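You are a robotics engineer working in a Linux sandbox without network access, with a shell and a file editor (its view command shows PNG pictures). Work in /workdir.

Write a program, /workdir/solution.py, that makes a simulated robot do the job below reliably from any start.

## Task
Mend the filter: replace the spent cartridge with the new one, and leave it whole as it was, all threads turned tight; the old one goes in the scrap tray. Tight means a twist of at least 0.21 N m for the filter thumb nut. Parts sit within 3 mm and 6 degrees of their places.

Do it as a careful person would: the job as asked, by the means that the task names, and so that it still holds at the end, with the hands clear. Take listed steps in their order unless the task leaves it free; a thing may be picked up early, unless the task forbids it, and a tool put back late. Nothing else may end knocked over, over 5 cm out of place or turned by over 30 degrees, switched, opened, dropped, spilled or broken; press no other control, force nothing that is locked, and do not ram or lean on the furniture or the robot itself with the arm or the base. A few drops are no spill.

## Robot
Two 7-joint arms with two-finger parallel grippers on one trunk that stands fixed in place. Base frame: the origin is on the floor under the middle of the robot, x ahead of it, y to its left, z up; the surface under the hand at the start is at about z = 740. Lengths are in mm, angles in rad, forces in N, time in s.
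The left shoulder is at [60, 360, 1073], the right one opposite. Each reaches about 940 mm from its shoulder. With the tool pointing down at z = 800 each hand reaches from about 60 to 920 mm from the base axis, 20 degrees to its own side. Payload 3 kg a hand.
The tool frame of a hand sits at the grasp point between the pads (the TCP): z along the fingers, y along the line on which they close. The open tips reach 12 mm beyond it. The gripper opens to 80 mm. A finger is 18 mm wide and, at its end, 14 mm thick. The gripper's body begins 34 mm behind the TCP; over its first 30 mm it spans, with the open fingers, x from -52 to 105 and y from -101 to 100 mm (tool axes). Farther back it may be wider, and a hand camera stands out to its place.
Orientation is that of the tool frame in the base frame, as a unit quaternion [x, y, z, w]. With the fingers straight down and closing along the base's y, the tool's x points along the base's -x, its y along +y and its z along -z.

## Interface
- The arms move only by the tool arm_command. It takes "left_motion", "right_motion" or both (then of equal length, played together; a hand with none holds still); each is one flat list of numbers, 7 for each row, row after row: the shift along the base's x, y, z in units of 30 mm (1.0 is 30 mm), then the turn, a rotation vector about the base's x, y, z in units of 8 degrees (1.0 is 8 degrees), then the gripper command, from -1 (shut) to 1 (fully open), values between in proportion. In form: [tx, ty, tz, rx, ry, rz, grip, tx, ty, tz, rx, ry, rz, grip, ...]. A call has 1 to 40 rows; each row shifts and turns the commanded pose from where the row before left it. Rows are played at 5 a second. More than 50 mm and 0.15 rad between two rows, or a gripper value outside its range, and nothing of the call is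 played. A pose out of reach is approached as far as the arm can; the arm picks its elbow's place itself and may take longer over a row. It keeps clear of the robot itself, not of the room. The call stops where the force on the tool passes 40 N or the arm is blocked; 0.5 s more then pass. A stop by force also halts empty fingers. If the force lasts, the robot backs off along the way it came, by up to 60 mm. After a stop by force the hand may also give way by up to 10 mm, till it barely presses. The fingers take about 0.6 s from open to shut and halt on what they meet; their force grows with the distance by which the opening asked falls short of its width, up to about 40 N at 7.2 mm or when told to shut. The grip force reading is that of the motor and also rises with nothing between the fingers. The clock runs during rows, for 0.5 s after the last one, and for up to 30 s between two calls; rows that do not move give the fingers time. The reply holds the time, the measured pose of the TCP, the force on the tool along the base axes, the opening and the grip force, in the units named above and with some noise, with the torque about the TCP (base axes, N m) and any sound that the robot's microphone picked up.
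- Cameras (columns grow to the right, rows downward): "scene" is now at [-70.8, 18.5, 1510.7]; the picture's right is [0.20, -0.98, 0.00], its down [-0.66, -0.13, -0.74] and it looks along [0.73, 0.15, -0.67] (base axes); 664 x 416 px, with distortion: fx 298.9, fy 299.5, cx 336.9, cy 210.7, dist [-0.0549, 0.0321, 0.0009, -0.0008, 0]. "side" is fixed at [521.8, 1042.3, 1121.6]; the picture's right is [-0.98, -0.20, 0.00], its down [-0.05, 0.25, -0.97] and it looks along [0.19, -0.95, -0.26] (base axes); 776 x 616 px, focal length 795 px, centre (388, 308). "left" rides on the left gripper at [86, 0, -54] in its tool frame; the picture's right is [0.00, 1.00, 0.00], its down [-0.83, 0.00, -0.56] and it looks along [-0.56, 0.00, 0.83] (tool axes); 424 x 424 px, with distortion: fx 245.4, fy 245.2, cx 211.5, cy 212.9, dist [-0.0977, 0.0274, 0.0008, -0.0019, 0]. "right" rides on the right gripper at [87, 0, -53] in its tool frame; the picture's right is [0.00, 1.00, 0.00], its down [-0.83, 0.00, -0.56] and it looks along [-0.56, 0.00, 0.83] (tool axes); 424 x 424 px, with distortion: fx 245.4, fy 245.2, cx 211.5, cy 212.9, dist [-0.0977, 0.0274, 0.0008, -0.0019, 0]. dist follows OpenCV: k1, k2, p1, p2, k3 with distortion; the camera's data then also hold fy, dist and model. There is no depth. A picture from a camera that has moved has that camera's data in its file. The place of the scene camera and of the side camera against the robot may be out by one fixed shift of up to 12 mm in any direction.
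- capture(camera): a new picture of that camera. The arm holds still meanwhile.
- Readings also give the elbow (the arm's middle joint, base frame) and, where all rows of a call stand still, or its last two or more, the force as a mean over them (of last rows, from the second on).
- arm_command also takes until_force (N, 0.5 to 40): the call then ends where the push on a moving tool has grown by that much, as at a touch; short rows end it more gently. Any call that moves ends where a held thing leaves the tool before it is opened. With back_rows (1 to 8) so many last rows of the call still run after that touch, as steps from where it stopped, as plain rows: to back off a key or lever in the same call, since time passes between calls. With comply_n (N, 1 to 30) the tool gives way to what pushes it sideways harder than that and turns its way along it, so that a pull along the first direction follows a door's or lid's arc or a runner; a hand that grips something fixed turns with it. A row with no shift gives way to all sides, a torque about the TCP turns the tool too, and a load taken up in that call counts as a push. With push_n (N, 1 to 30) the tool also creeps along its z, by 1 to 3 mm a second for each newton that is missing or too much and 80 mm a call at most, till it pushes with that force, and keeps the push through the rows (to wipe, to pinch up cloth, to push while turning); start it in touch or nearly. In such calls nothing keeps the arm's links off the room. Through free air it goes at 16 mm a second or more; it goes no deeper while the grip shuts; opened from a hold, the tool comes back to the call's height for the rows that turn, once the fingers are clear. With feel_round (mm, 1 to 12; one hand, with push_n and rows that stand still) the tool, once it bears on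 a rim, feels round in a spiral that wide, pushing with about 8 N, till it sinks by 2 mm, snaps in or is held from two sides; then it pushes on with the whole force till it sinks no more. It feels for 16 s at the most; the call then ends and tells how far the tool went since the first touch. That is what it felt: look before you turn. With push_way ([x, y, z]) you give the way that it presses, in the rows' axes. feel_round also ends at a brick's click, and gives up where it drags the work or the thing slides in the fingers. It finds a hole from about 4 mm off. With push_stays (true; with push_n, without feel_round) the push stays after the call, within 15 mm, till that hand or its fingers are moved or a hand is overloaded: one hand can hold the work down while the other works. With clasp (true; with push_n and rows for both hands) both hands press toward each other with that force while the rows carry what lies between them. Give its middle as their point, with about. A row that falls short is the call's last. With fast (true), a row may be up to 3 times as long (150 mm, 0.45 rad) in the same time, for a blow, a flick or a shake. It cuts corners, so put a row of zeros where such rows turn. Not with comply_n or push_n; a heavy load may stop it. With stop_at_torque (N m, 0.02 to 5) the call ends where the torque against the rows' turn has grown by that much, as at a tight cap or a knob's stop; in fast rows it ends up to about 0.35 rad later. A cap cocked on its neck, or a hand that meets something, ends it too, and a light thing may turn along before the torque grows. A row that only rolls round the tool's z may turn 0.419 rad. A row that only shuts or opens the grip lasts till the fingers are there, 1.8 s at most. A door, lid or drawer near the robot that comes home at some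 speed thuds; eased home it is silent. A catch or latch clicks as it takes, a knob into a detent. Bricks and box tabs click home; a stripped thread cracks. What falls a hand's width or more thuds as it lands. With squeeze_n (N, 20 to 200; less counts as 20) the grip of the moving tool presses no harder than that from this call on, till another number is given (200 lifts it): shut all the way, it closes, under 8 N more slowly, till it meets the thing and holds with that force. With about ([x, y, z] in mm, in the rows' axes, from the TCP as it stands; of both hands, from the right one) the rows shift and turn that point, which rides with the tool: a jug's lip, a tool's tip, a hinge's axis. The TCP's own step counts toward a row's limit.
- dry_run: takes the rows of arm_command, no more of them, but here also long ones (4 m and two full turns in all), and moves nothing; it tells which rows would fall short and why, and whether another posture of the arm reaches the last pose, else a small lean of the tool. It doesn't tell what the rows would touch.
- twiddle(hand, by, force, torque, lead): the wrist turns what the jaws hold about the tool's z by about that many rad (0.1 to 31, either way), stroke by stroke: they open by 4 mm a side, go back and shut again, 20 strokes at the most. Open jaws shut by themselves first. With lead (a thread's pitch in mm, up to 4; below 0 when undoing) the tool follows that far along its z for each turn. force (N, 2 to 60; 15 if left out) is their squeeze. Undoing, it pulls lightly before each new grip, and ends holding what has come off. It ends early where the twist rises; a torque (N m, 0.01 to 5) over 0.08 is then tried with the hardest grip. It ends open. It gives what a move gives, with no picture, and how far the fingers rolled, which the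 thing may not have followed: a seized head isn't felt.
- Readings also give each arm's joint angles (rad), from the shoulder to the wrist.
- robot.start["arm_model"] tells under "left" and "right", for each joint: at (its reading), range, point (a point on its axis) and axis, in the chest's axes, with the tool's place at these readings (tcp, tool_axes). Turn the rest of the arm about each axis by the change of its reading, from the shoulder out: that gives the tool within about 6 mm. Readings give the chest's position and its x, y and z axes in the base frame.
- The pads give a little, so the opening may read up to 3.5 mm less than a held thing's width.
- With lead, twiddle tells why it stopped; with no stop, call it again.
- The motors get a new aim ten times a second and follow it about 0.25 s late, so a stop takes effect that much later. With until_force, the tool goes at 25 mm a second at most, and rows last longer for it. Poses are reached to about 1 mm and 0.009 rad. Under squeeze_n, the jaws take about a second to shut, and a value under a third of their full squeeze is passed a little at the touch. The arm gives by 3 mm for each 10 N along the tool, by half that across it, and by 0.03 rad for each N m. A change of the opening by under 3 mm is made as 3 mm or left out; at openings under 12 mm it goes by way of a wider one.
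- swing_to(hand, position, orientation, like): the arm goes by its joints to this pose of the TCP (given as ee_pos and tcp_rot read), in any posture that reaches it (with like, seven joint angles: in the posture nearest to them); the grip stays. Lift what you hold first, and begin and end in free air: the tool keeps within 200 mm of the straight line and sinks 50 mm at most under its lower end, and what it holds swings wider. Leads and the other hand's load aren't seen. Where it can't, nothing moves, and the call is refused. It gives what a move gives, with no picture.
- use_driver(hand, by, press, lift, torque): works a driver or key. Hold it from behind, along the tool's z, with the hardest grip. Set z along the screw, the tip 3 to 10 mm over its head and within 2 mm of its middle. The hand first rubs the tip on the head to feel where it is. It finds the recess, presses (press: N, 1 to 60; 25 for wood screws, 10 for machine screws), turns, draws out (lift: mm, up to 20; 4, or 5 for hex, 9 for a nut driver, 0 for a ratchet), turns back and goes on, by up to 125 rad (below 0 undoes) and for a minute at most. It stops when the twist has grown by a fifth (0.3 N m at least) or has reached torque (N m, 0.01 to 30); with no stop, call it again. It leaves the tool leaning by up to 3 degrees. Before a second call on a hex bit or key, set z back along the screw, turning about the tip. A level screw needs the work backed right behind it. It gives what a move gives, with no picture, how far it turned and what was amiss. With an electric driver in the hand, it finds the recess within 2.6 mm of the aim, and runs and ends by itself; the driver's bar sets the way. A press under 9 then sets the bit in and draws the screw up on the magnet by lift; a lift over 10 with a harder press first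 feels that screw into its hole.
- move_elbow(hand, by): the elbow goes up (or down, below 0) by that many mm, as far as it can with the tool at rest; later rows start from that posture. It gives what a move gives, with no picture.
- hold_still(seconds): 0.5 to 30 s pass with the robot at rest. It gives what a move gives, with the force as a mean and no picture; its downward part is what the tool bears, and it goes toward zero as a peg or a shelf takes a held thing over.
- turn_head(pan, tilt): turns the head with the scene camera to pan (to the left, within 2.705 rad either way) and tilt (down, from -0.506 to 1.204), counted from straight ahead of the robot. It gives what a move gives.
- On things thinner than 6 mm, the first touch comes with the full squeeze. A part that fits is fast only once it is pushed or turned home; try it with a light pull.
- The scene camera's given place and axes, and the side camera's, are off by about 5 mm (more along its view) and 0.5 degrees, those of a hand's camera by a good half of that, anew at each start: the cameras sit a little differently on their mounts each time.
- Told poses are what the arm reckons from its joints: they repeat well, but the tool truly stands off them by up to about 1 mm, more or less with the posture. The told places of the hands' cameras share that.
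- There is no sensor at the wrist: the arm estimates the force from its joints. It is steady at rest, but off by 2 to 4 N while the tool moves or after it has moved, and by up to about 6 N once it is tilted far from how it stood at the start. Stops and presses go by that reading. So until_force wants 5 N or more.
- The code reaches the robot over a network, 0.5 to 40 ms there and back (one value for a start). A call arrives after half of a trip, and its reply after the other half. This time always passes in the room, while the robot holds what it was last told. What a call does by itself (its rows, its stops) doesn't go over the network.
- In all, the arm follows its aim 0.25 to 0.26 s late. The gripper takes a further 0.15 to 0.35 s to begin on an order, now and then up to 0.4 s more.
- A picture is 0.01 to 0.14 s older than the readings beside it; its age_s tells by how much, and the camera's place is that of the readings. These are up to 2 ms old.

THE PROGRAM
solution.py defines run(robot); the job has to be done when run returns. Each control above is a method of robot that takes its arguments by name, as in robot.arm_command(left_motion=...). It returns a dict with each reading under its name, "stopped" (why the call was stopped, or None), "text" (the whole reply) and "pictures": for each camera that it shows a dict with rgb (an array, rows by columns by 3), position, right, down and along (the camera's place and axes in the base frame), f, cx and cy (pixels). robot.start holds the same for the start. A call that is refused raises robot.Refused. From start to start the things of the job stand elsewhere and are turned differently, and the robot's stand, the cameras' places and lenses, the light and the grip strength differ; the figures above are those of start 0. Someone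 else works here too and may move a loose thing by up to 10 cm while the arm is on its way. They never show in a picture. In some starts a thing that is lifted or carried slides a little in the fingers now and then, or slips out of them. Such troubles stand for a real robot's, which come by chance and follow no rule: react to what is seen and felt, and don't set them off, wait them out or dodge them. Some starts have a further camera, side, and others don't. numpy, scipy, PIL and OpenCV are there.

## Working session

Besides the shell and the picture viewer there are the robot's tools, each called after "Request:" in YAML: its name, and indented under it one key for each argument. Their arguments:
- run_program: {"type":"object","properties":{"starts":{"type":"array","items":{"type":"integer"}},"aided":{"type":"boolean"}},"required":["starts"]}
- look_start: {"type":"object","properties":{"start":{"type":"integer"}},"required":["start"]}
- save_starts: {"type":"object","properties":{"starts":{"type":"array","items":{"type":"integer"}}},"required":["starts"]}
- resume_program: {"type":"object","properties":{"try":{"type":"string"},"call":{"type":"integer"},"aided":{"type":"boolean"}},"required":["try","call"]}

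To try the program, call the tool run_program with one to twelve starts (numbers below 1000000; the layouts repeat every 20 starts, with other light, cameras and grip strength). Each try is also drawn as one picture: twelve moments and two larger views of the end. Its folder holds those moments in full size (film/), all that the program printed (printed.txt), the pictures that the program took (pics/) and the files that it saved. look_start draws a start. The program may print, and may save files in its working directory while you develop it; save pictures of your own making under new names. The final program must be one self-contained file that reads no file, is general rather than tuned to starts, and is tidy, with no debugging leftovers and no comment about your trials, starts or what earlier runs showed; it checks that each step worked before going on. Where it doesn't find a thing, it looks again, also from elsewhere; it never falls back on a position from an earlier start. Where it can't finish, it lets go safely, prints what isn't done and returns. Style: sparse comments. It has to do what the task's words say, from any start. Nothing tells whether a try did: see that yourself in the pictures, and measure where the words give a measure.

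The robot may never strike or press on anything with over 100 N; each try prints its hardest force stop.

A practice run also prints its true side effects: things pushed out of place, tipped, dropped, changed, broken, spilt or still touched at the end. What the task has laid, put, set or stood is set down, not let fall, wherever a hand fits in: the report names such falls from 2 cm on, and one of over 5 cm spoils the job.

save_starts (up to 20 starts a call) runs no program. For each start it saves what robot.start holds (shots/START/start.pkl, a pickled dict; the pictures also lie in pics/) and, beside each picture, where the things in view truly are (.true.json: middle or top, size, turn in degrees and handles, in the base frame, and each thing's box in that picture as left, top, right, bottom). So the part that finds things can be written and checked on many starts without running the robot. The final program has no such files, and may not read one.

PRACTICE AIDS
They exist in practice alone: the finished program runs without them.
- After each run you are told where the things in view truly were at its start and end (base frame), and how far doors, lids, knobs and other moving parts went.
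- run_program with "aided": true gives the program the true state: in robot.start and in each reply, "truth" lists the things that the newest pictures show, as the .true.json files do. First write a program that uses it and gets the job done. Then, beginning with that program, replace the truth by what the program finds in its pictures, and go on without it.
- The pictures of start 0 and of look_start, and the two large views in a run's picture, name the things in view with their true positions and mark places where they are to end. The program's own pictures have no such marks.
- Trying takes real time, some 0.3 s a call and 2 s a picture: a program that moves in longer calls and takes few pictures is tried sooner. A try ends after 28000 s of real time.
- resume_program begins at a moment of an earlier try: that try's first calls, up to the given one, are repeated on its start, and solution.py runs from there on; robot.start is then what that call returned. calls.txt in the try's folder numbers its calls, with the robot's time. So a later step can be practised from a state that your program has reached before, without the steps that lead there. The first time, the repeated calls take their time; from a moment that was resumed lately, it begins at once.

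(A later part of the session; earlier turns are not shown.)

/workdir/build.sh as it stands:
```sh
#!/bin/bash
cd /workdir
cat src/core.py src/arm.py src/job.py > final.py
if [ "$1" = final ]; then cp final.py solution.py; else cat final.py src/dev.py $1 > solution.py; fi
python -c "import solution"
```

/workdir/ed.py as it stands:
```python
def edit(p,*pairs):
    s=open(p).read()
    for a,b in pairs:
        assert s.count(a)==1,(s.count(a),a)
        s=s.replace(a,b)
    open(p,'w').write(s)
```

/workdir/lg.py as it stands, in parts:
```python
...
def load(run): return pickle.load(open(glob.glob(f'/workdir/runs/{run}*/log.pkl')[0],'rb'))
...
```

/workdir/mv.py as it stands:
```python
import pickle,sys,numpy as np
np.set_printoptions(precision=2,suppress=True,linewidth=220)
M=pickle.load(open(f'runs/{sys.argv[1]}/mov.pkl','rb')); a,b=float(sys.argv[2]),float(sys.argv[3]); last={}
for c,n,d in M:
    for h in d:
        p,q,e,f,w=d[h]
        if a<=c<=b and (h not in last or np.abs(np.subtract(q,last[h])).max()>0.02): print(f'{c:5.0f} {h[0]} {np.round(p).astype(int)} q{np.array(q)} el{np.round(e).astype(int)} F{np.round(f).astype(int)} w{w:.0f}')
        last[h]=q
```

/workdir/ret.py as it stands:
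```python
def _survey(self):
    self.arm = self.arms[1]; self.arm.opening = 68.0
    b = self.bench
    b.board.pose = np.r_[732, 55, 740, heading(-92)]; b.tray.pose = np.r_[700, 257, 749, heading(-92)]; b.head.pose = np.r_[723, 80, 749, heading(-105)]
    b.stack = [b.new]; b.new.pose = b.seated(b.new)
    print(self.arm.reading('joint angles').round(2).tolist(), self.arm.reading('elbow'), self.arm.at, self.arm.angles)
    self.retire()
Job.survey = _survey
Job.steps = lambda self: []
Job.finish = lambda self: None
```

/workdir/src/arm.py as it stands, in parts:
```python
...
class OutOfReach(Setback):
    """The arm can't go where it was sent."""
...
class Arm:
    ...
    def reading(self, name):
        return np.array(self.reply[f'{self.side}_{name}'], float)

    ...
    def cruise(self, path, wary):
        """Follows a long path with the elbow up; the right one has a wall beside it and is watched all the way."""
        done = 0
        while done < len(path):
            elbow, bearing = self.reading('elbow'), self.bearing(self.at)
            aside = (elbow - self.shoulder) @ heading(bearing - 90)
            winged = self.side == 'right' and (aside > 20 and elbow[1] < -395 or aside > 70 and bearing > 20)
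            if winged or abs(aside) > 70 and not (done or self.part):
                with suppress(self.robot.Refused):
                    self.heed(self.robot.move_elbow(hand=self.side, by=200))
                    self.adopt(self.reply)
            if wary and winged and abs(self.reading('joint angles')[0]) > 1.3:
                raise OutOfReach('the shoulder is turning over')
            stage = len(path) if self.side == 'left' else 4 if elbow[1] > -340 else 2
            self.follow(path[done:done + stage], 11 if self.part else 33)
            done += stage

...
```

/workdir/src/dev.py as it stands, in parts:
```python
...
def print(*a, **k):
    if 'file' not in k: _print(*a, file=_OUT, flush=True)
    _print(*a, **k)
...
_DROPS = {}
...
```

Request:
resume_program:
  try: "054_start171"
  call: 197
  aided: true

```text
start 171: the program ran to its end; ended at 497 s after 12 calls; force stops 0; side effects: none; picture: runs/055_start171/film.png
truly, at the start (base frame, mm): filter head middle [723.0, 80.0, 828.0], turned -105.0 degrees; new cartridge middle [701.0, -97.0, 786.0], turned -58.0 degrees; pressure plate middle [723.0, 80.0, 874.0], turned -105.0 degrees; filter bowl middle [723.0, 80.0, 840.0], turned -105.0 degrees; filter thumb nut middle [723.0, 80.0, 896.0], turned -105.0 degrees; spent cartridge middle [723.0, 80.0, 828.0], turned -105.0 degrees; scrap top [700.0, 257.0, 753.0], turned -92.0 degrees; filter parts board middle [732.0, 55.0, 744.0], turned -92.0 degrees
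truly, at the end (base frame, mm): filter head middle [723.0, 80.0, 828.0], turned -105.0 degrees; new cartridge middle [723.0, 81.0, 828.0], turned -3.0 degrees; pressure plate middle [526.0, 34.0, 748.0], turned -105.0 degrees; filter bowl middle [550.0, -148.0, 789.0], turned -105.0 degrees; filter thumb nut middle [530.0, 139.0, 748.0], turned -45.0 degrees; spent cartridge middle [692.0, 259.0, 790.0], turned -88.0 degrees; scrap top [700.0, 257.0, 753.0], turned -92.0 degrees
[0.96, 0.96, -0.5, 1.6, -0.36, -0.07, 0.92] [ 264.1 -137.  1196.1] [723.1  80.6 854.1] [15.  45.4]
The filter has its new cartridge and is tight; the spent one is in the scrap tray.
cpu 0 pics 0
```

```bash
cd /workdir && cut -c1-220 runs/055_start171/dev.txt; python mv.py 055_start171 0 999; awk '$2>482 {printf "%s@%s:%s ", $1,$2,substr($4,1,4)}' runs/055_start171/calls.txt
```

```text
[0.96, 0.96, -0.5, 1.6, -0.36, -0.07, 0.92] [ 264.1 -137.  1196.1] [723.1  80.6 854.1] [15.  45.4]
[   492] ELBOW right [  11. -415. 1391.] [  11. -414. 1391.]
[   494] ELBOW right [ -29. -433. 1379.] [ -29. -433. 1379.]
[   494]   stop: arm_command stopped in row 2 (right hand): the arm was blocked; the commanded pose is now the measured one [447.1, -282.8, 1079.6] [1.3, 0.7, 0.2] []
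[   495] SWING right ([447.1, -282.8, 1079.6], [0.49, -0.604, -0.272, 2.658, -0.243, 0.897, 0.323])
The filter has its new cartridge and is tight; the spent one is in the scrap tray.
cpu 0 pics 0
  485 l [ 330  340 1150] q[ 0.51 -1.   -0.3   2.64 -0.26  1.49  0.37] el[-123  489 1310] F[-1  1 -2] w80
  485 r [722  81 933] q[ 0.93  0.77 -0.44  1.66 -0.38  0.03  0.84] el[ 252 -161 1247] F[1 0 0] w67
  486 r [689  -3 895] q[ 0.88  0.66 -0.43  1.93 -0.41 -0.05  0.8 ] el[ 248 -188 1277] F[1 0 0] w67
  487 r [648 -79 936] q[ 0.73  0.37 -0.33  2.18 -0.42  0.05  0.68] el[ 217 -254 1339] F[0 0 0] w67
  489 r [ 598 -149  976] q[ 0.61  0.09 -0.25  2.39 -0.33  0.21  0.5 ] el[ 161 -315 1380] F[ 0  0 -1] w67
  490 r [ 544 -208 1017] q[ 0.57 -0.18 -0.27  2.54 -0.26  0.44  0.4 ] el[  90 -367 1398] F[0 0 0] w67
  491 r [ 513 -235 1038] q[ 0.55 -0.33 -0.28  2.59 -0.26  0.58  0.36] el[  50 -393 1398] F[2 0 0] w67
  492 r [ 483 -260 1059] q[ 0.52 -0.46 -0.28  2.63 -0.25  0.73  0.34] el[  11 -415 1391] F[1 0 0] w67
  494 r [ 449 -282 1078] q[ 0.49 -0.6  -0.27  2.66 -0.24  0.88  0.32] el[ -29 -433 1379] F[1 1 0] w67
  497 r [ 330 -340 1150] q[ 0.07 -0.95  0.    2.65  0.    1.44  0.07] el[-150 -375 1323] F[1 0 0] w67
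196@482.1:arm_ 197@483.2:arm_ 198@484.6:arm_ 199@486.1:arm_ 200@487.4:arm_ 201@488.8:arm_ 202@490.1:arm_ 203@491.0:arm_ 204@491.9:arm_ 205@492.7:move 206@493.6:arm_ 207@494.4:move 208@495.2:arm_ 209@496.6:swin 
```

```bash
cd /workdir && python - <<'E'
from ed import edit
edit('src/arm.py',
('''            if wary and winged and abs(self.reading('joint angles')[0]) > 1.3:
                raise OutOfReach('the shoulder is turning over')
''','''            if wary and winged and (abs(self.reading('joint angles')[0]) > 1.3 or self.reading('elbow')[1] < -400):
                raise OutOfReach('the elbow is swinging out')
'''))
E
./build.sh ret.py; python - <<'E'
import pickle,glob,numpy as np
for f in sorted(glob.glob('/workdir/runs/0[45]*/mov.pkl')):
    M=pickle.load(open(f,'rb'))
    if not M: continue
    e=np.array([m[2]['right'][2] for m in M]); k=e[:,1].argmin()
    print(f.split('/')[3],e[k].round(),M[k][2]['right'][0],int((e[:,1]<-400).sum()),end=' | ')
E
```

```text
040_start14 [-148. -373. 1324.] [330.0, -339.8, 1150.2] 0 | 041_start14 [-143. -418. 1322.] [331.0, -339.9, 1149.7] 103 | 042_start14 [-147. -375. 1325.] [329.8, -340.5, 1150.4] 0 | 043_start1 [-147. -384. 1324.] [330.4, -339.7, 1150.3] 0 | 043_start10 [-119. -456. 1329.] [343.7, -329.2, 1147.0] 374 | 043_start12 [-137. -374. 1333.] [342.1, -327.9, 1148.7] 0 | 043_start15 [-148. -360. 1324.] [329.9, -339.9, 1150.3] 0 | 043_start17 [  60. -462. 1383.] [508.7, -235.7, 1059.2] 253 | 043_start3 [-146. -397. 1323.] [329.6, -340.1, 1150.3] 0 | 043_start6 [-149. -372. 1324.] [330.1, -340.2, 1149.6] 0 | 043_start9 [ -81. -459. 1350.] [407.1, -290.8, 1108.7] 175 | 044_start12 [-140. -427. 1322.] [329.8, -340.2, 1150.6] 110 | 044_start5 [-127. -441. 1328.] [347.8, -333.5, 1141.1] 144 | 047_start158 [-148. -379.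 1324.] [330.2, -339.6, 1149.9] 0 | 048_start158 [-148. -379. 1324.] [329.7, -339.6, 1150.5] 0 | 049_start158 [-148. -379. 1324.] [330.4, -339.5, 1149.8] 0 | 050_start10 [ -89. -455. 1347.] [369.5, -304.9, 1143.7] 175 | 050_start158 [-147. -379. 1325.] [330.5, -339.9, 1150.4] 0 | 051_start0 [-145. -394. 1325.] [329.9, -340.1, 1150.4] 0 | 051_start11 [-148. -384. 1324.] [330.2, -339.8, 1150.1] 0 | 051_start13 [-148. -378. 1325.] [330.3, -340.2, 1149.9] 0 | 051_start15 [-144. -412. 1323.] [330.3, -339.7, 1149.7] 9 | 051_start16 [-102. -422. 1350.] [372.3, -365.8, 1094.0] 3 | 051_start2 [  -7. -463. 1376.] [408.3, -221.6, 1134.1] 162 | 051_start3 [-144. -397. 1325.] [329.8, -340.0, 1150.5] 0 | 051_start7 [-148. -374. 1325.] [330.3, -339.9, 1150.0] 0 | 052_start158 [-148. -379. 1325.] [330.2, -340.1, 1150.2] 0 | 053_start2 [-147. -370. 1325.] [330.2, -339.6, 1150.4] 0 | 055_start171 [ -29. -433. 1379.] [449.3, -282.5, 1078.5] 5 | 
```

Request:
resume_program:
  try: "054_start171"
  call: 197
  aided: true

```text
start 171: the program ran to its end; ended at 500 s after 16 calls; force stops 0; side effects: none; picture: runs/056_start171/film.png
truly, at the start (base frame, mm): filter head middle [723.0, 80.0, 828.0], turned -105.0 degrees; new cartridge middle [701.0, -97.0, 786.0], turned -58.0 degrees; pressure plate middle [723.0, 80.0, 874.0], turned -105.0 degrees; filter bowl middle [723.0, 80.0, 840.0], turned -105.0 degrees; filter thumb nut middle [723.0, 80.0, 896.0], turned -105.0 degrees; spent cartridge middle [723.0, 80.0, 828.0], turned -105.0 degrees; scrap top [700.0, 257.0, 753.0], turned -92.0 degrees; filter parts board middle [732.0, 55.0, 744.0], turned -92.0 degrees
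truly, at the end (base frame, mm): filter head middle [723.0, 80.0, 828.0], turned -105.0 degrees; new cartridge middle [723.0, 81.0, 828.0], turned -3.0 degrees; pressure plate middle [526.0, 34.0, 748.0], turned -105.0 degrees; filter bowl middle [550.0, -148.0, 789.0], turned -105.0 degrees; filter thumb nut middle [530.0, 139.0, 748.0], turned -45.0 degrees; spent cartridge middle [692.0, 259.0, 790.0], turned -88.0 degrees; scrap top [700.0, 257.0, 753.0], turned -92.0 degrees
[0.96, 0.96, -0.5, 1.6, -0.36, -0.07, 0.92] [ 264.1 -137.  1196.1] [723.1  80.6 854.1] [15.  45.4]
The filter has its new cartridge and is tight; the spent one is in the scrap tray.
cpu 0 pics 0
```

```bash
cd /workdir && cut -c1-220 runs/056_start171/dev.txt; python mv.py 056_start171 0 999
```

```text
[0.96, 0.96, -0.5, 1.6, -0.36, -0.07, 0.92] [ 264.1 -137.  1196.1] [723.1  80.6 854.1] [15.  45.4]
[   492] ELBOW right [  11. -415. 1391.] [  11. -415. 1391.]
[   494] SWING right ([482.0, -259.7, 1058.4], [0.525, -0.463, -0.283, 2.63, -0.255, 0.731, 0.347])
[   499] ELBOW right [-134. -398. 1333.] [-134. -398. 1333.]
The filter has its new cartridge and is tight; the spent one is in the scrap tray.
cpu 0 pics 0
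  485 l [ 330  339 1150] q[ 0.51 -1.   -0.3   2.64 -0.26  1.49  0.37] el[-123  489 1310] F[ 0  1 -1] w80
  485 r [722  80 934] q[ 0.93  0.77 -0.45  1.66 -0.38  0.03  0.84] el[ 252 -162 1247] F[ 2  0 -1] w67
  486 r [689  -3 894] q[ 0.87  0.66 -0.42  1.93 -0.41 -0.05  0.8 ] el[ 249 -190 1277] F[1 1 0] w67
  488 r [648 -79 936] q[ 0.74  0.37 -0.34  2.18 -0.42  0.06  0.68] el[ 217 -254 1339] F[0 0 0] w67
  489 r [ 599 -148  976] q[ 0.61  0.1  -0.26  2.39 -0.33  0.21  0.51] el[ 162 -314 1380] F[ 1  1 -1] w67
  490 r [ 544 -208 1018] q[ 0.58 -0.18 -0.28  2.54 -0.25  0.44  0.38] el[  90 -368 1398] F[0 0 0] w67
  491 r [ 513 -235 1037] q[ 0.55 -0.33 -0.28  2.59 -0.26  0.58  0.36] el[  50 -393 1398] F[0 1 0] w67
  492 r [ 482 -260 1058] q[ 0.53 -0.46 -0.28  2.63 -0.26  0.73  0.35] el[  11 -415 1391] F[ 0  1 -1] w67
  495 r [ 482 -259 1059] q[ 0.23 -0.45  0.01  2.63 -0.05  0.71  0.2 ] el[   0 -373 1394] F[0 1 0] w67
  496 r [ 450 -282 1079] q[ 0.22 -0.58 -0.01  2.66 -0.04  0.86  0.17] el[ -40 -384 1383] F[0 0 0] w67
  497 r [ 417 -301 1100] q[ 0.21 -0.7  -0.03  2.67 -0.04  1.03  0.15] el[ -76 -391 1368] F[1 0 0] w67
  498 r [ 382 -319 1120] q[ 0.19 -0.81 -0.05  2.67 -0.05  1.2   0.14] el[-108 -396 1351] F[ 0  0 -1] w67
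  499 r [ 348 -334 1140] q[ 0.17 -0.91 -0.06  2.66 -0.04  1.36  0.13] el[-134 -398 1333] F[0 0 0] w67
  500 r [ 330 -340 1150] q[ 0.16 -0.96 -0.06  2.65 -0.05  1.44  0.13] el[-147 -399 1323] F[0 1 0] w67
```

```bash
cd /workdir && cat drops1.py drops2.py; cat > drops4.py <<'E'
_DROPS.update({('new cartridge',1):(40,200),('thumb nut',1):(60,250),('pressure plate',1):(80,250),('bowl',2):(80,300)})
E
./build.sh drops4.py
```

```text
_DROPS.update({('thumb nut',1):(30,90),('pressure plate',1):(50,110),('bowl',1):(130,200),('spent cartridge',1):(130,190)})
_DROPS.update({('spent cartridge',1):(130,260),('new cartridge',1):(40,200)})
```

Request:
run_program:
  starts: [10,17,9,11,14,6,16,18]
  aided: true

```text
start 10: the program ran to its end; ended at 1073 s after 443 calls; force stops 0; side effects: none; picture: runs/057_start10/film.png
truly, at the start (base frame, mm): filter head middle [674.0, 65.0, 828.0], turned -76.0 degrees; new cartridge middle [585.0, -197.0, 786.0], turned 78.0 degrees; pressure plate middle [674.0, 65.0, 874.0], turned -76.0 degrees; filter bowl middle [674.0, 65.0, 840.0], turned -76.0 degrees; filter thumb nut middle [674.0, 65.0, 896.0], turned -76.0 degrees; spent cartridge middle [674.0, 65.0, 828.0], turned -76.0 degrees; scrap top [664.0, 237.0, 753.0], turned -99.0 degrees; scrap tray middle [664.0, 237.0, 764.0], turned -99.0 degrees
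truly, at the end (base frame, mm): filter head middle [673.0, 65.0, 828.0], turned -76.0 degrees; new cartridge middle [674.0, 64.0, 828.0], turned 80.0 degrees; pressure plate middle [673.0, 65.0, 874.0], turned -76.0 degrees; filter bowl middle [673.0, 64.0, 840.0], turned -133.0 degrees; filter thumb nut middle [673.0, 65.0, 896.0], turned -162.0 degrees; spent cartridge middle [650.0, 241.0, 790.0], turned -58.0 degrees; scrap top [664.0, 237.0, 753.0], turned -99.0 degrees
Setback: the thumb nut slipped out
Setback: the pressure plate slipped out
Setback: the new cartridge slipped out
Setback: the bowl slipped out
The filter has its new cartridge and is tight; the spent one is in the scrap tray.
cpu 66 pics 106

start 17: the program ran to its end; ended at 681 s after 304 calls; force stops 0; side effects: wf nut on the floor; picture: runs/057_start17/film.png
truly, at the start (base frame, mm): filter head middle [722.0, 124.0, 828.0], turned -92.0 degrees; new cartridge middle [557.0, -37.0, 786.0], turned 43.0 degrees; pressure plate middle [722.0, 124.0, 874.0], turned -92.0 degrees; filter bowl middle [722.0, 124.0, 840.0], turned -92.0 degrees; filter thumb nut middle [722.0, 124.0, 896.0], turned -92.0 degrees; spent cartridge middle [722.0, 124.0, 828.0], turned -92.0 degrees; scrap top [649.0, 311.0, 753.0], turned -93.0 degrees; scrap tray middle [649.0, 311.0, 764.0], turned -93.0 degrees
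truly, at the end (base frame, mm): filter head middle [722.0, 124.0, 828.0], turned -92.0 degrees; new cartridge middle [557.0, -37.0, 786.0], turned 43.0 degrees; pressure plate middle [722.0, 124.0, 874.0], turned -92.0 degrees; filter bowl middle [722.0, 124.0, 840.0], turned -92.0 degrees; filter thumb nut middle [305.0, 195.0, 8.0], turned 155.0 degrees; spent cartridge middle [722.0, 124.0, 828.0], turned -92.0 degrees; scrap top [649.0, 311.0, 753.0], turned -93.0 degrees
Setback: the thumb nut slipped out
Stopped, because the thumb nut was not found. Not done: take off the thumb nut; take off the bowl; take off the pressure plate; put the spent cartridge in the scrap tray; fit the new cartridge; fit the pressure plate; fit the bowl; screw the thumb nut tight; see that the spent cartridge is still in the tray
cpu 102 pics 91

start 9: the program ran to its end; ended at 919 s after 507 calls; force stops 0; side effects: none; picture: runs/057_start9/film.png
truly, at the start (base frame, mm): filter head middle [676.0, -33.0, 828.0], turned -81.0 degrees; new cartridge middle [475.0, -125.0, 760.0], turned 104.0 degrees; pressure plate middle [676.0, -33.0, 874.0], turned -81.0 degrees; filter bowl middle [676.0, -33.0, 840.0], turned -81.0 degrees; filter thumb nut middle [676.0, -33.0, 896.0], turned -81.0 degrees; spent cartridge middle [676.0, -33.0, 828.0], turned -81.0 degrees; scrap top [591.0, 160.0, 753.0], turned -85.0 degrees; scrap tray middle [591.0, 160.0, 764.0], turned -85.0 degrees; filter parts board middle [649.0, -35.0, 744.0], turned -85.0 degrees
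truly, at the end (base frame, mm): filter head middle [677.0, -36.0, 828.0], turned -81.0 degrees; new cartridge middle [475.0, -125.0, 760.0], turned 104.0 degrees; pressure plate middle [677.0, -35.0, 874.0], turned -78.0 degrees; filter bowl middle [466.0, 33.0, 789.0], turned -99.0 degrees; filter thumb nut middle [640.0, 93.0, 764.0], turned 15.0 degrees; spent cartridge middle [677.0, -35.0, 828.0], turned -80.0 degrees; scrap top [593.0, 159.0, 753.0], turned -84.0 degrees
Setback: the thumb nut slipped out
Setback: there was no room to take the thumb nut
Stopped, because the thumb nut was not found. Not done: take off the thumb nut; take off the bowl; take off the pressure plate; put the spent cartridge in the scrap tray; fit the new cartridge; fit the pressure plate; fit the bowl; screw the thumb nut tight; see that the spent cartridge is still in the tray
cpu 147 pics 118

start 11: the program ran to its end; ended at 1005 s after 416 calls; force stops 0; side effects: none; picture: runs/057_start11/film.png
truly, at the start (base frame, mm): filter head middle [723.0, 80.0, 828.0], turned -105.0 degrees; new cartridge middle [701.0, -97.0, 786.0], turned -58.0 degrees; pressure plate middle [723.0, 80.0, 874.0], turned -105.0 degrees; filter bowl middle [723.0, 80.0, 840.0], turned -105.0 degrees; filter thumb nut middle [723.0, 80.0, 896.0], turned -105.0 degrees; spent cartridge middle [723.0, 80.0, 828.0], turned -105.0 degrees; scrap top [700.0, 257.0, 753.0], turned -92.0 degrees; scrap tray middle [700.0, 257.0, 764.0], turned -92.0 degrees
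truly, at the end (base frame, mm): filter head middle [723.0, 80.0, 828.0], turned -105.0 degrees; new cartridge middle [723.0, 80.0, 828.0], turned -46.0 degrees; pressure plate middle [723.0, 80.0, 874.0], turned -91.0 degrees; filter bowl middle [724.0, 80.0, 840.0], turned 123.0 degrees; filter thumb nut middle [723.0, 80.0, 896.0], turned 139.0 degrees; spent cartridge middle [686.0, 257.0, 790.0], turned -92.0 degrees; scrap top [700.0, 257.0, 753.0], turned -92.0 degrees
Setback: the thumb nut slipped out
Setback: the pressure plate slipped out
Setback: the new cartridge slipped out
Setback: the bowl slipped out
The filter has its new cartridge and is tight; the spent one is in the scrap tray.
cpu 63 pics 101

start 14: the program ran to its end; ended at 1057 s after 474 calls; force stops 0; side effects: none; picture: runs/057_start14/film.png
truly, at the start (base frame, mm): filter head middle [606.0, -15.0, 828.0], turned -82.0 degrees; new cartridge middle [601.0, -238.0, 786.0], turned -61.0 degrees; pressure plate middle [606.0, -15.0, 874.0], turned -82.0 degrees; filter bowl middle [606.0, -15.0, 840.0], turned -82.0 degrees; filter thumb nut middle [606.0, -15.0, 896.0], turned -82.0 degrees; spent cartridge middle [606.0, -15.0, 828.0], turned -82.0 degrees; scrap top [604.0, 203.0, 753.0], turned -90.0 degrees; scrap tray middle [604.0, 203.0, 764.0], turned -90.0 degrees; label middle [558.0, 635.0, 815.0], turned -90.0 degrees
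truly, at the end (base frame, mm): filter head middle [606.0, -15.0, 828.0], turned -82.0 degrees; new cartridge middle [606.0, -16.0, 828.0], turned -70.0 degrees; pressure plate middle [606.0, -15.0, 874.0], turned -81.0 degrees; filter bowl middle [606.0, -16.0, 840.0], turned 80.0 degrees; filter thumb nut middle [606.0, -15.0, 896.0], turned -21.0 degrees; spent cartridge middle [592.0, 203.0, 790.0], turned -78.0 degrees; scrap top [604.0, 203.0, 753.0], turned -90.0 degrees
Setback: the thumb nut slipped out
Setback: the pressure plate slipped out
Setback: the new cartridge slipped out
Setback: the bowl slipped out
The filter has its new cartridge and is tight; the spent one is in the scrap tray.
cpu 73 pics 112

start 6: the program ran to its end; ended at 721 s after 355 calls; force stops 0; side effects: wf nut on the floor; picture: runs/057_start6/film.png
truly, at the start (base frame, mm): filter head middle [716.0, -9.0, 828.0], turned -84.0 degrees; new cartridge middle [554.0, -253.0, 786.0], turned 62.0 degrees; pressure plate middle [716.0, -9.0, 874.0], turned -84.0 degrees; filter bowl middle [716.0, -9.0, 840.0], turned -84.0 degrees; filter thumb nut middle [716.0, -9.0, 896.0], turned -84.0 degrees; spent cartridge middle [716.0, -9.0, 828.0], turned -84.0 degrees; scrap top [643.0, 174.0, 753.0], turned -91.0 degrees; scrap tray middle [643.0, 174.0, 764.0], turned -91.0 degrees
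truly, at the end (base frame, mm): filter head middle [716.0, -9.0, 828.0], turned -84.0 degrees; new cartridge middle [554.0, -252.0, 786.0], turned 62.0 degrees; pressure plate middle [716.0, -9.0, 874.0], turned -84.0 degrees; filter bowl middle [716.0, -9.0, 840.0], turned -84.0 degrees; filter thumb nut middle [289.0, 292.0, 8.0], turned 42.0 degrees; spent cartridge middle [716.0, -9.0, 828.0], turned -84.0 degrees; scrap top [643.0, 174.0, 753.0], turned -91.0 degrees
Setback: the thumb nut slipped out
Stopped, because the thumb nut was not found. Not done: take off the thumb nut; take off the bowl; take off the pressure plate; put the spent cartridge in the scrap tray; fit the new cartridge; fit the pressure plate; fit the bowl; screw the thumb nut tight; see that the spent cartridge is still in the tray
cpu 91 pics 81

start 16: the program ran to its end; ended at 665 s after 207 calls; force stops 0; side effects: none; picture: runs/057_start16/film.png
truly, at the start (base frame, mm): filter head middle [690.0, -85.0, 828.0], turned -78.0 degrees; new cartridge middle [577.0, -273.0, 786.0], turned -99.0 degrees; pressure plate middle [690.0, -85.0, 874.0], turned -78.0 degrees; filter bowl middle [690.0, -85.0, 840.0], turned -78.0 degrees; filter thumb nut middle [690.0, -85.0, 896.0], turned -78.0 degrees; spent cartridge middle [690.0, -85.0, 828.0], turned -78.0 degrees; scrap top [639.0, 140.0, 753.0], turned -87.0 degrees; scrap tray middle [639.0, 140.0, 764.0], turned -87.0 degrees
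truly, at the end (base frame, mm): filter head middle [691.0, -87.0, 828.0], turned -78.0 degrees; new cartridge middle [579.0, -275.0, 786.0], turned -99.0 degrees; pressure plate middle [648.0, -30.0, 768.0], turned -79.0 degrees; filter bowl middle [509.0, 18.0, 789.0], turned -78.0 degrees; filter thumb nut middle [484.0, -149.0, 748.0], turned -159.0 degrees; spent cartridge middle [691.0, -86.0, 828.0], turned -78.0 degrees; scrap top [639.0, 139.0, 753.0], turned -87.0 degrees
Setback: the thumb nut slipped out
Setback: the pressure plate slipped out
Setback: there was no room to take the pressure plate
Setback: there was no room to take the pressure plate
Setback: there was no room to take the pressure plate
Setback: there was no room to take the pressure plate
Setback: there was no room to take the pressure plate
Setback: there was no room to take the pressure plate
Setback: there was no room to take the pressure plate
Setback: there was no room to take the pressure plate
Setback: there was no room to take the pressure plate
Setback: there was no room to take the pressure plate
Setback: there was no room to take the pressure plate
Stopped, because there was no room to take the pressure plate. Not done: take off the pressure plate; put the spent cartridge in the scrap tray; fit the new cartridge; fit the pressure plate; fit the bowl; screw the thumb nut tight; see that the spent cartridge is still in the tray
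cpu 207 pics 57

start 18: the program ran to its end; ended at 1212 s after 721 calls; force stops 0; side effects: none; picture: runs/057_start18/film.png
truly, at the start (base frame, mm): filter head middle [653.0, 4.0, 828.0], turned -88.0 degrees; new cartridge middle [599.0, -251.0, 786.0], turned 34.0 degrees; pressure plate middle [653.0, 4.0, 874.0], turned -88.0 degrees; filter bowl middle [653.0, 4.0, 840.0], turned -88.0 degrees; filter thumb nut middle [653.0, 4.0, 896.0], turned -88.0 degrees; spent cartridge middle [653.0, 4.0, 828.0], turned -88.0 degrees; scrap top [581.0, 176.0, 753.0], turned -84.0 degrees; filter parts board middle [642.0, -18.0, 744.0], turned -84.0 degrees; scrap tray middle [581.0, 176.0, 764.0], turned -84.0 degrees
truly, at the end (base frame, mm): filter head middle [653.0, 4.0, 828.0], turned -88.0 degrees; new cartridge middle [654.0, 4.0, 828.0], turned 146.0 degrees; pressure plate middle [654.0, 4.0, 874.0], turned 67.0 degrees; filter bowl middle [565.0, 20.0, 797.0], turned -106.0 degrees; filter thumb nut middle [470.0, -116.0, 748.0], turned 7.0 degrees; spent cartridge middle [578.0, 176.0, 790.0], turned -88.0 degrees; scrap top [581.0, 176.0, 753.0], turned -84.0 degrees
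Setback: the thumb nut slipped out
Setback: the pressure plate slipped out
Setback: the new cartridge slipped out
Setback: the new cartridge slipped out
Setback: the bowl slipped out
Stopped, because the bowl was not found. Not done: fit the bowl; screw the thumb nut tight; see that the spent cartridge is still in the tray
cpu 155 pics 169
```

```bash
cd /workdir && ls && cat build.sh && wc -l src/*.py
```

```text
a1.py
alib.py
bowl1.py
bowls.pkl
build.sh
cal.pkl
common.py
core_old.py
drops1.py
drops2.py
drops3.py
drops4.py
dv.py
e.py
e1.py
e2.py
e3.py
e4.py
e5.py
e6.py
ed.py
exp1.py
final.py
final_v1.py
fk.py
flip1.py
holds.pkl
keep_v1.py
lg.py
lying.pkl
lying2.pkl
mont.py
mv.py
o.txt
pics
ret.py
runs
shots
solution.py
src
start0
t1.py
t10.py
t10b.py
t11.py
t12.py
t13.py
t14.py
t15.py
t16.py
t17.py
t18.py
t19.py
t2.py
t20.py
t21.py
t22.py
t23.py
t24.py
t25.py
t26.py
t27.py
t28.py
t29.py
t3.py
t30.py
t31.py
t32.py
t33.py
t34.py
t35.py
t36.py
t37.py
t38.py
t39.py
t4.py
t40.py
t41.py
t42.py
t43.py
t44.py
t45.py
t46.py
t47.py
t48.py
t49.py
t5.py
t50.py
t51.py
t52.py
t53.py
t54.py
t55.py
t56.py
t57.py
t58.py
t59.py
t6.py
t60.py
t61.py
t62.py
t7.py
t70.py
t71.py
t72.py
t73.py
t74.py
t75.py
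t76.py
t8.py
t9.py
tip.py
v
vis0.py
wall.py
#!/bin/bash
cd /workdir
cat src/core.py src/arm.py src/job.py > final.py
if [ "$1" = final ]; then cp final.py solution.py; else cat final.py src/dev.py $1 > solution.py; fi
python -c "import solution"
  276 src/arm.py
  596 src/core.py
   93 src/dev.py
  836 src/job.py
 1801 total
```

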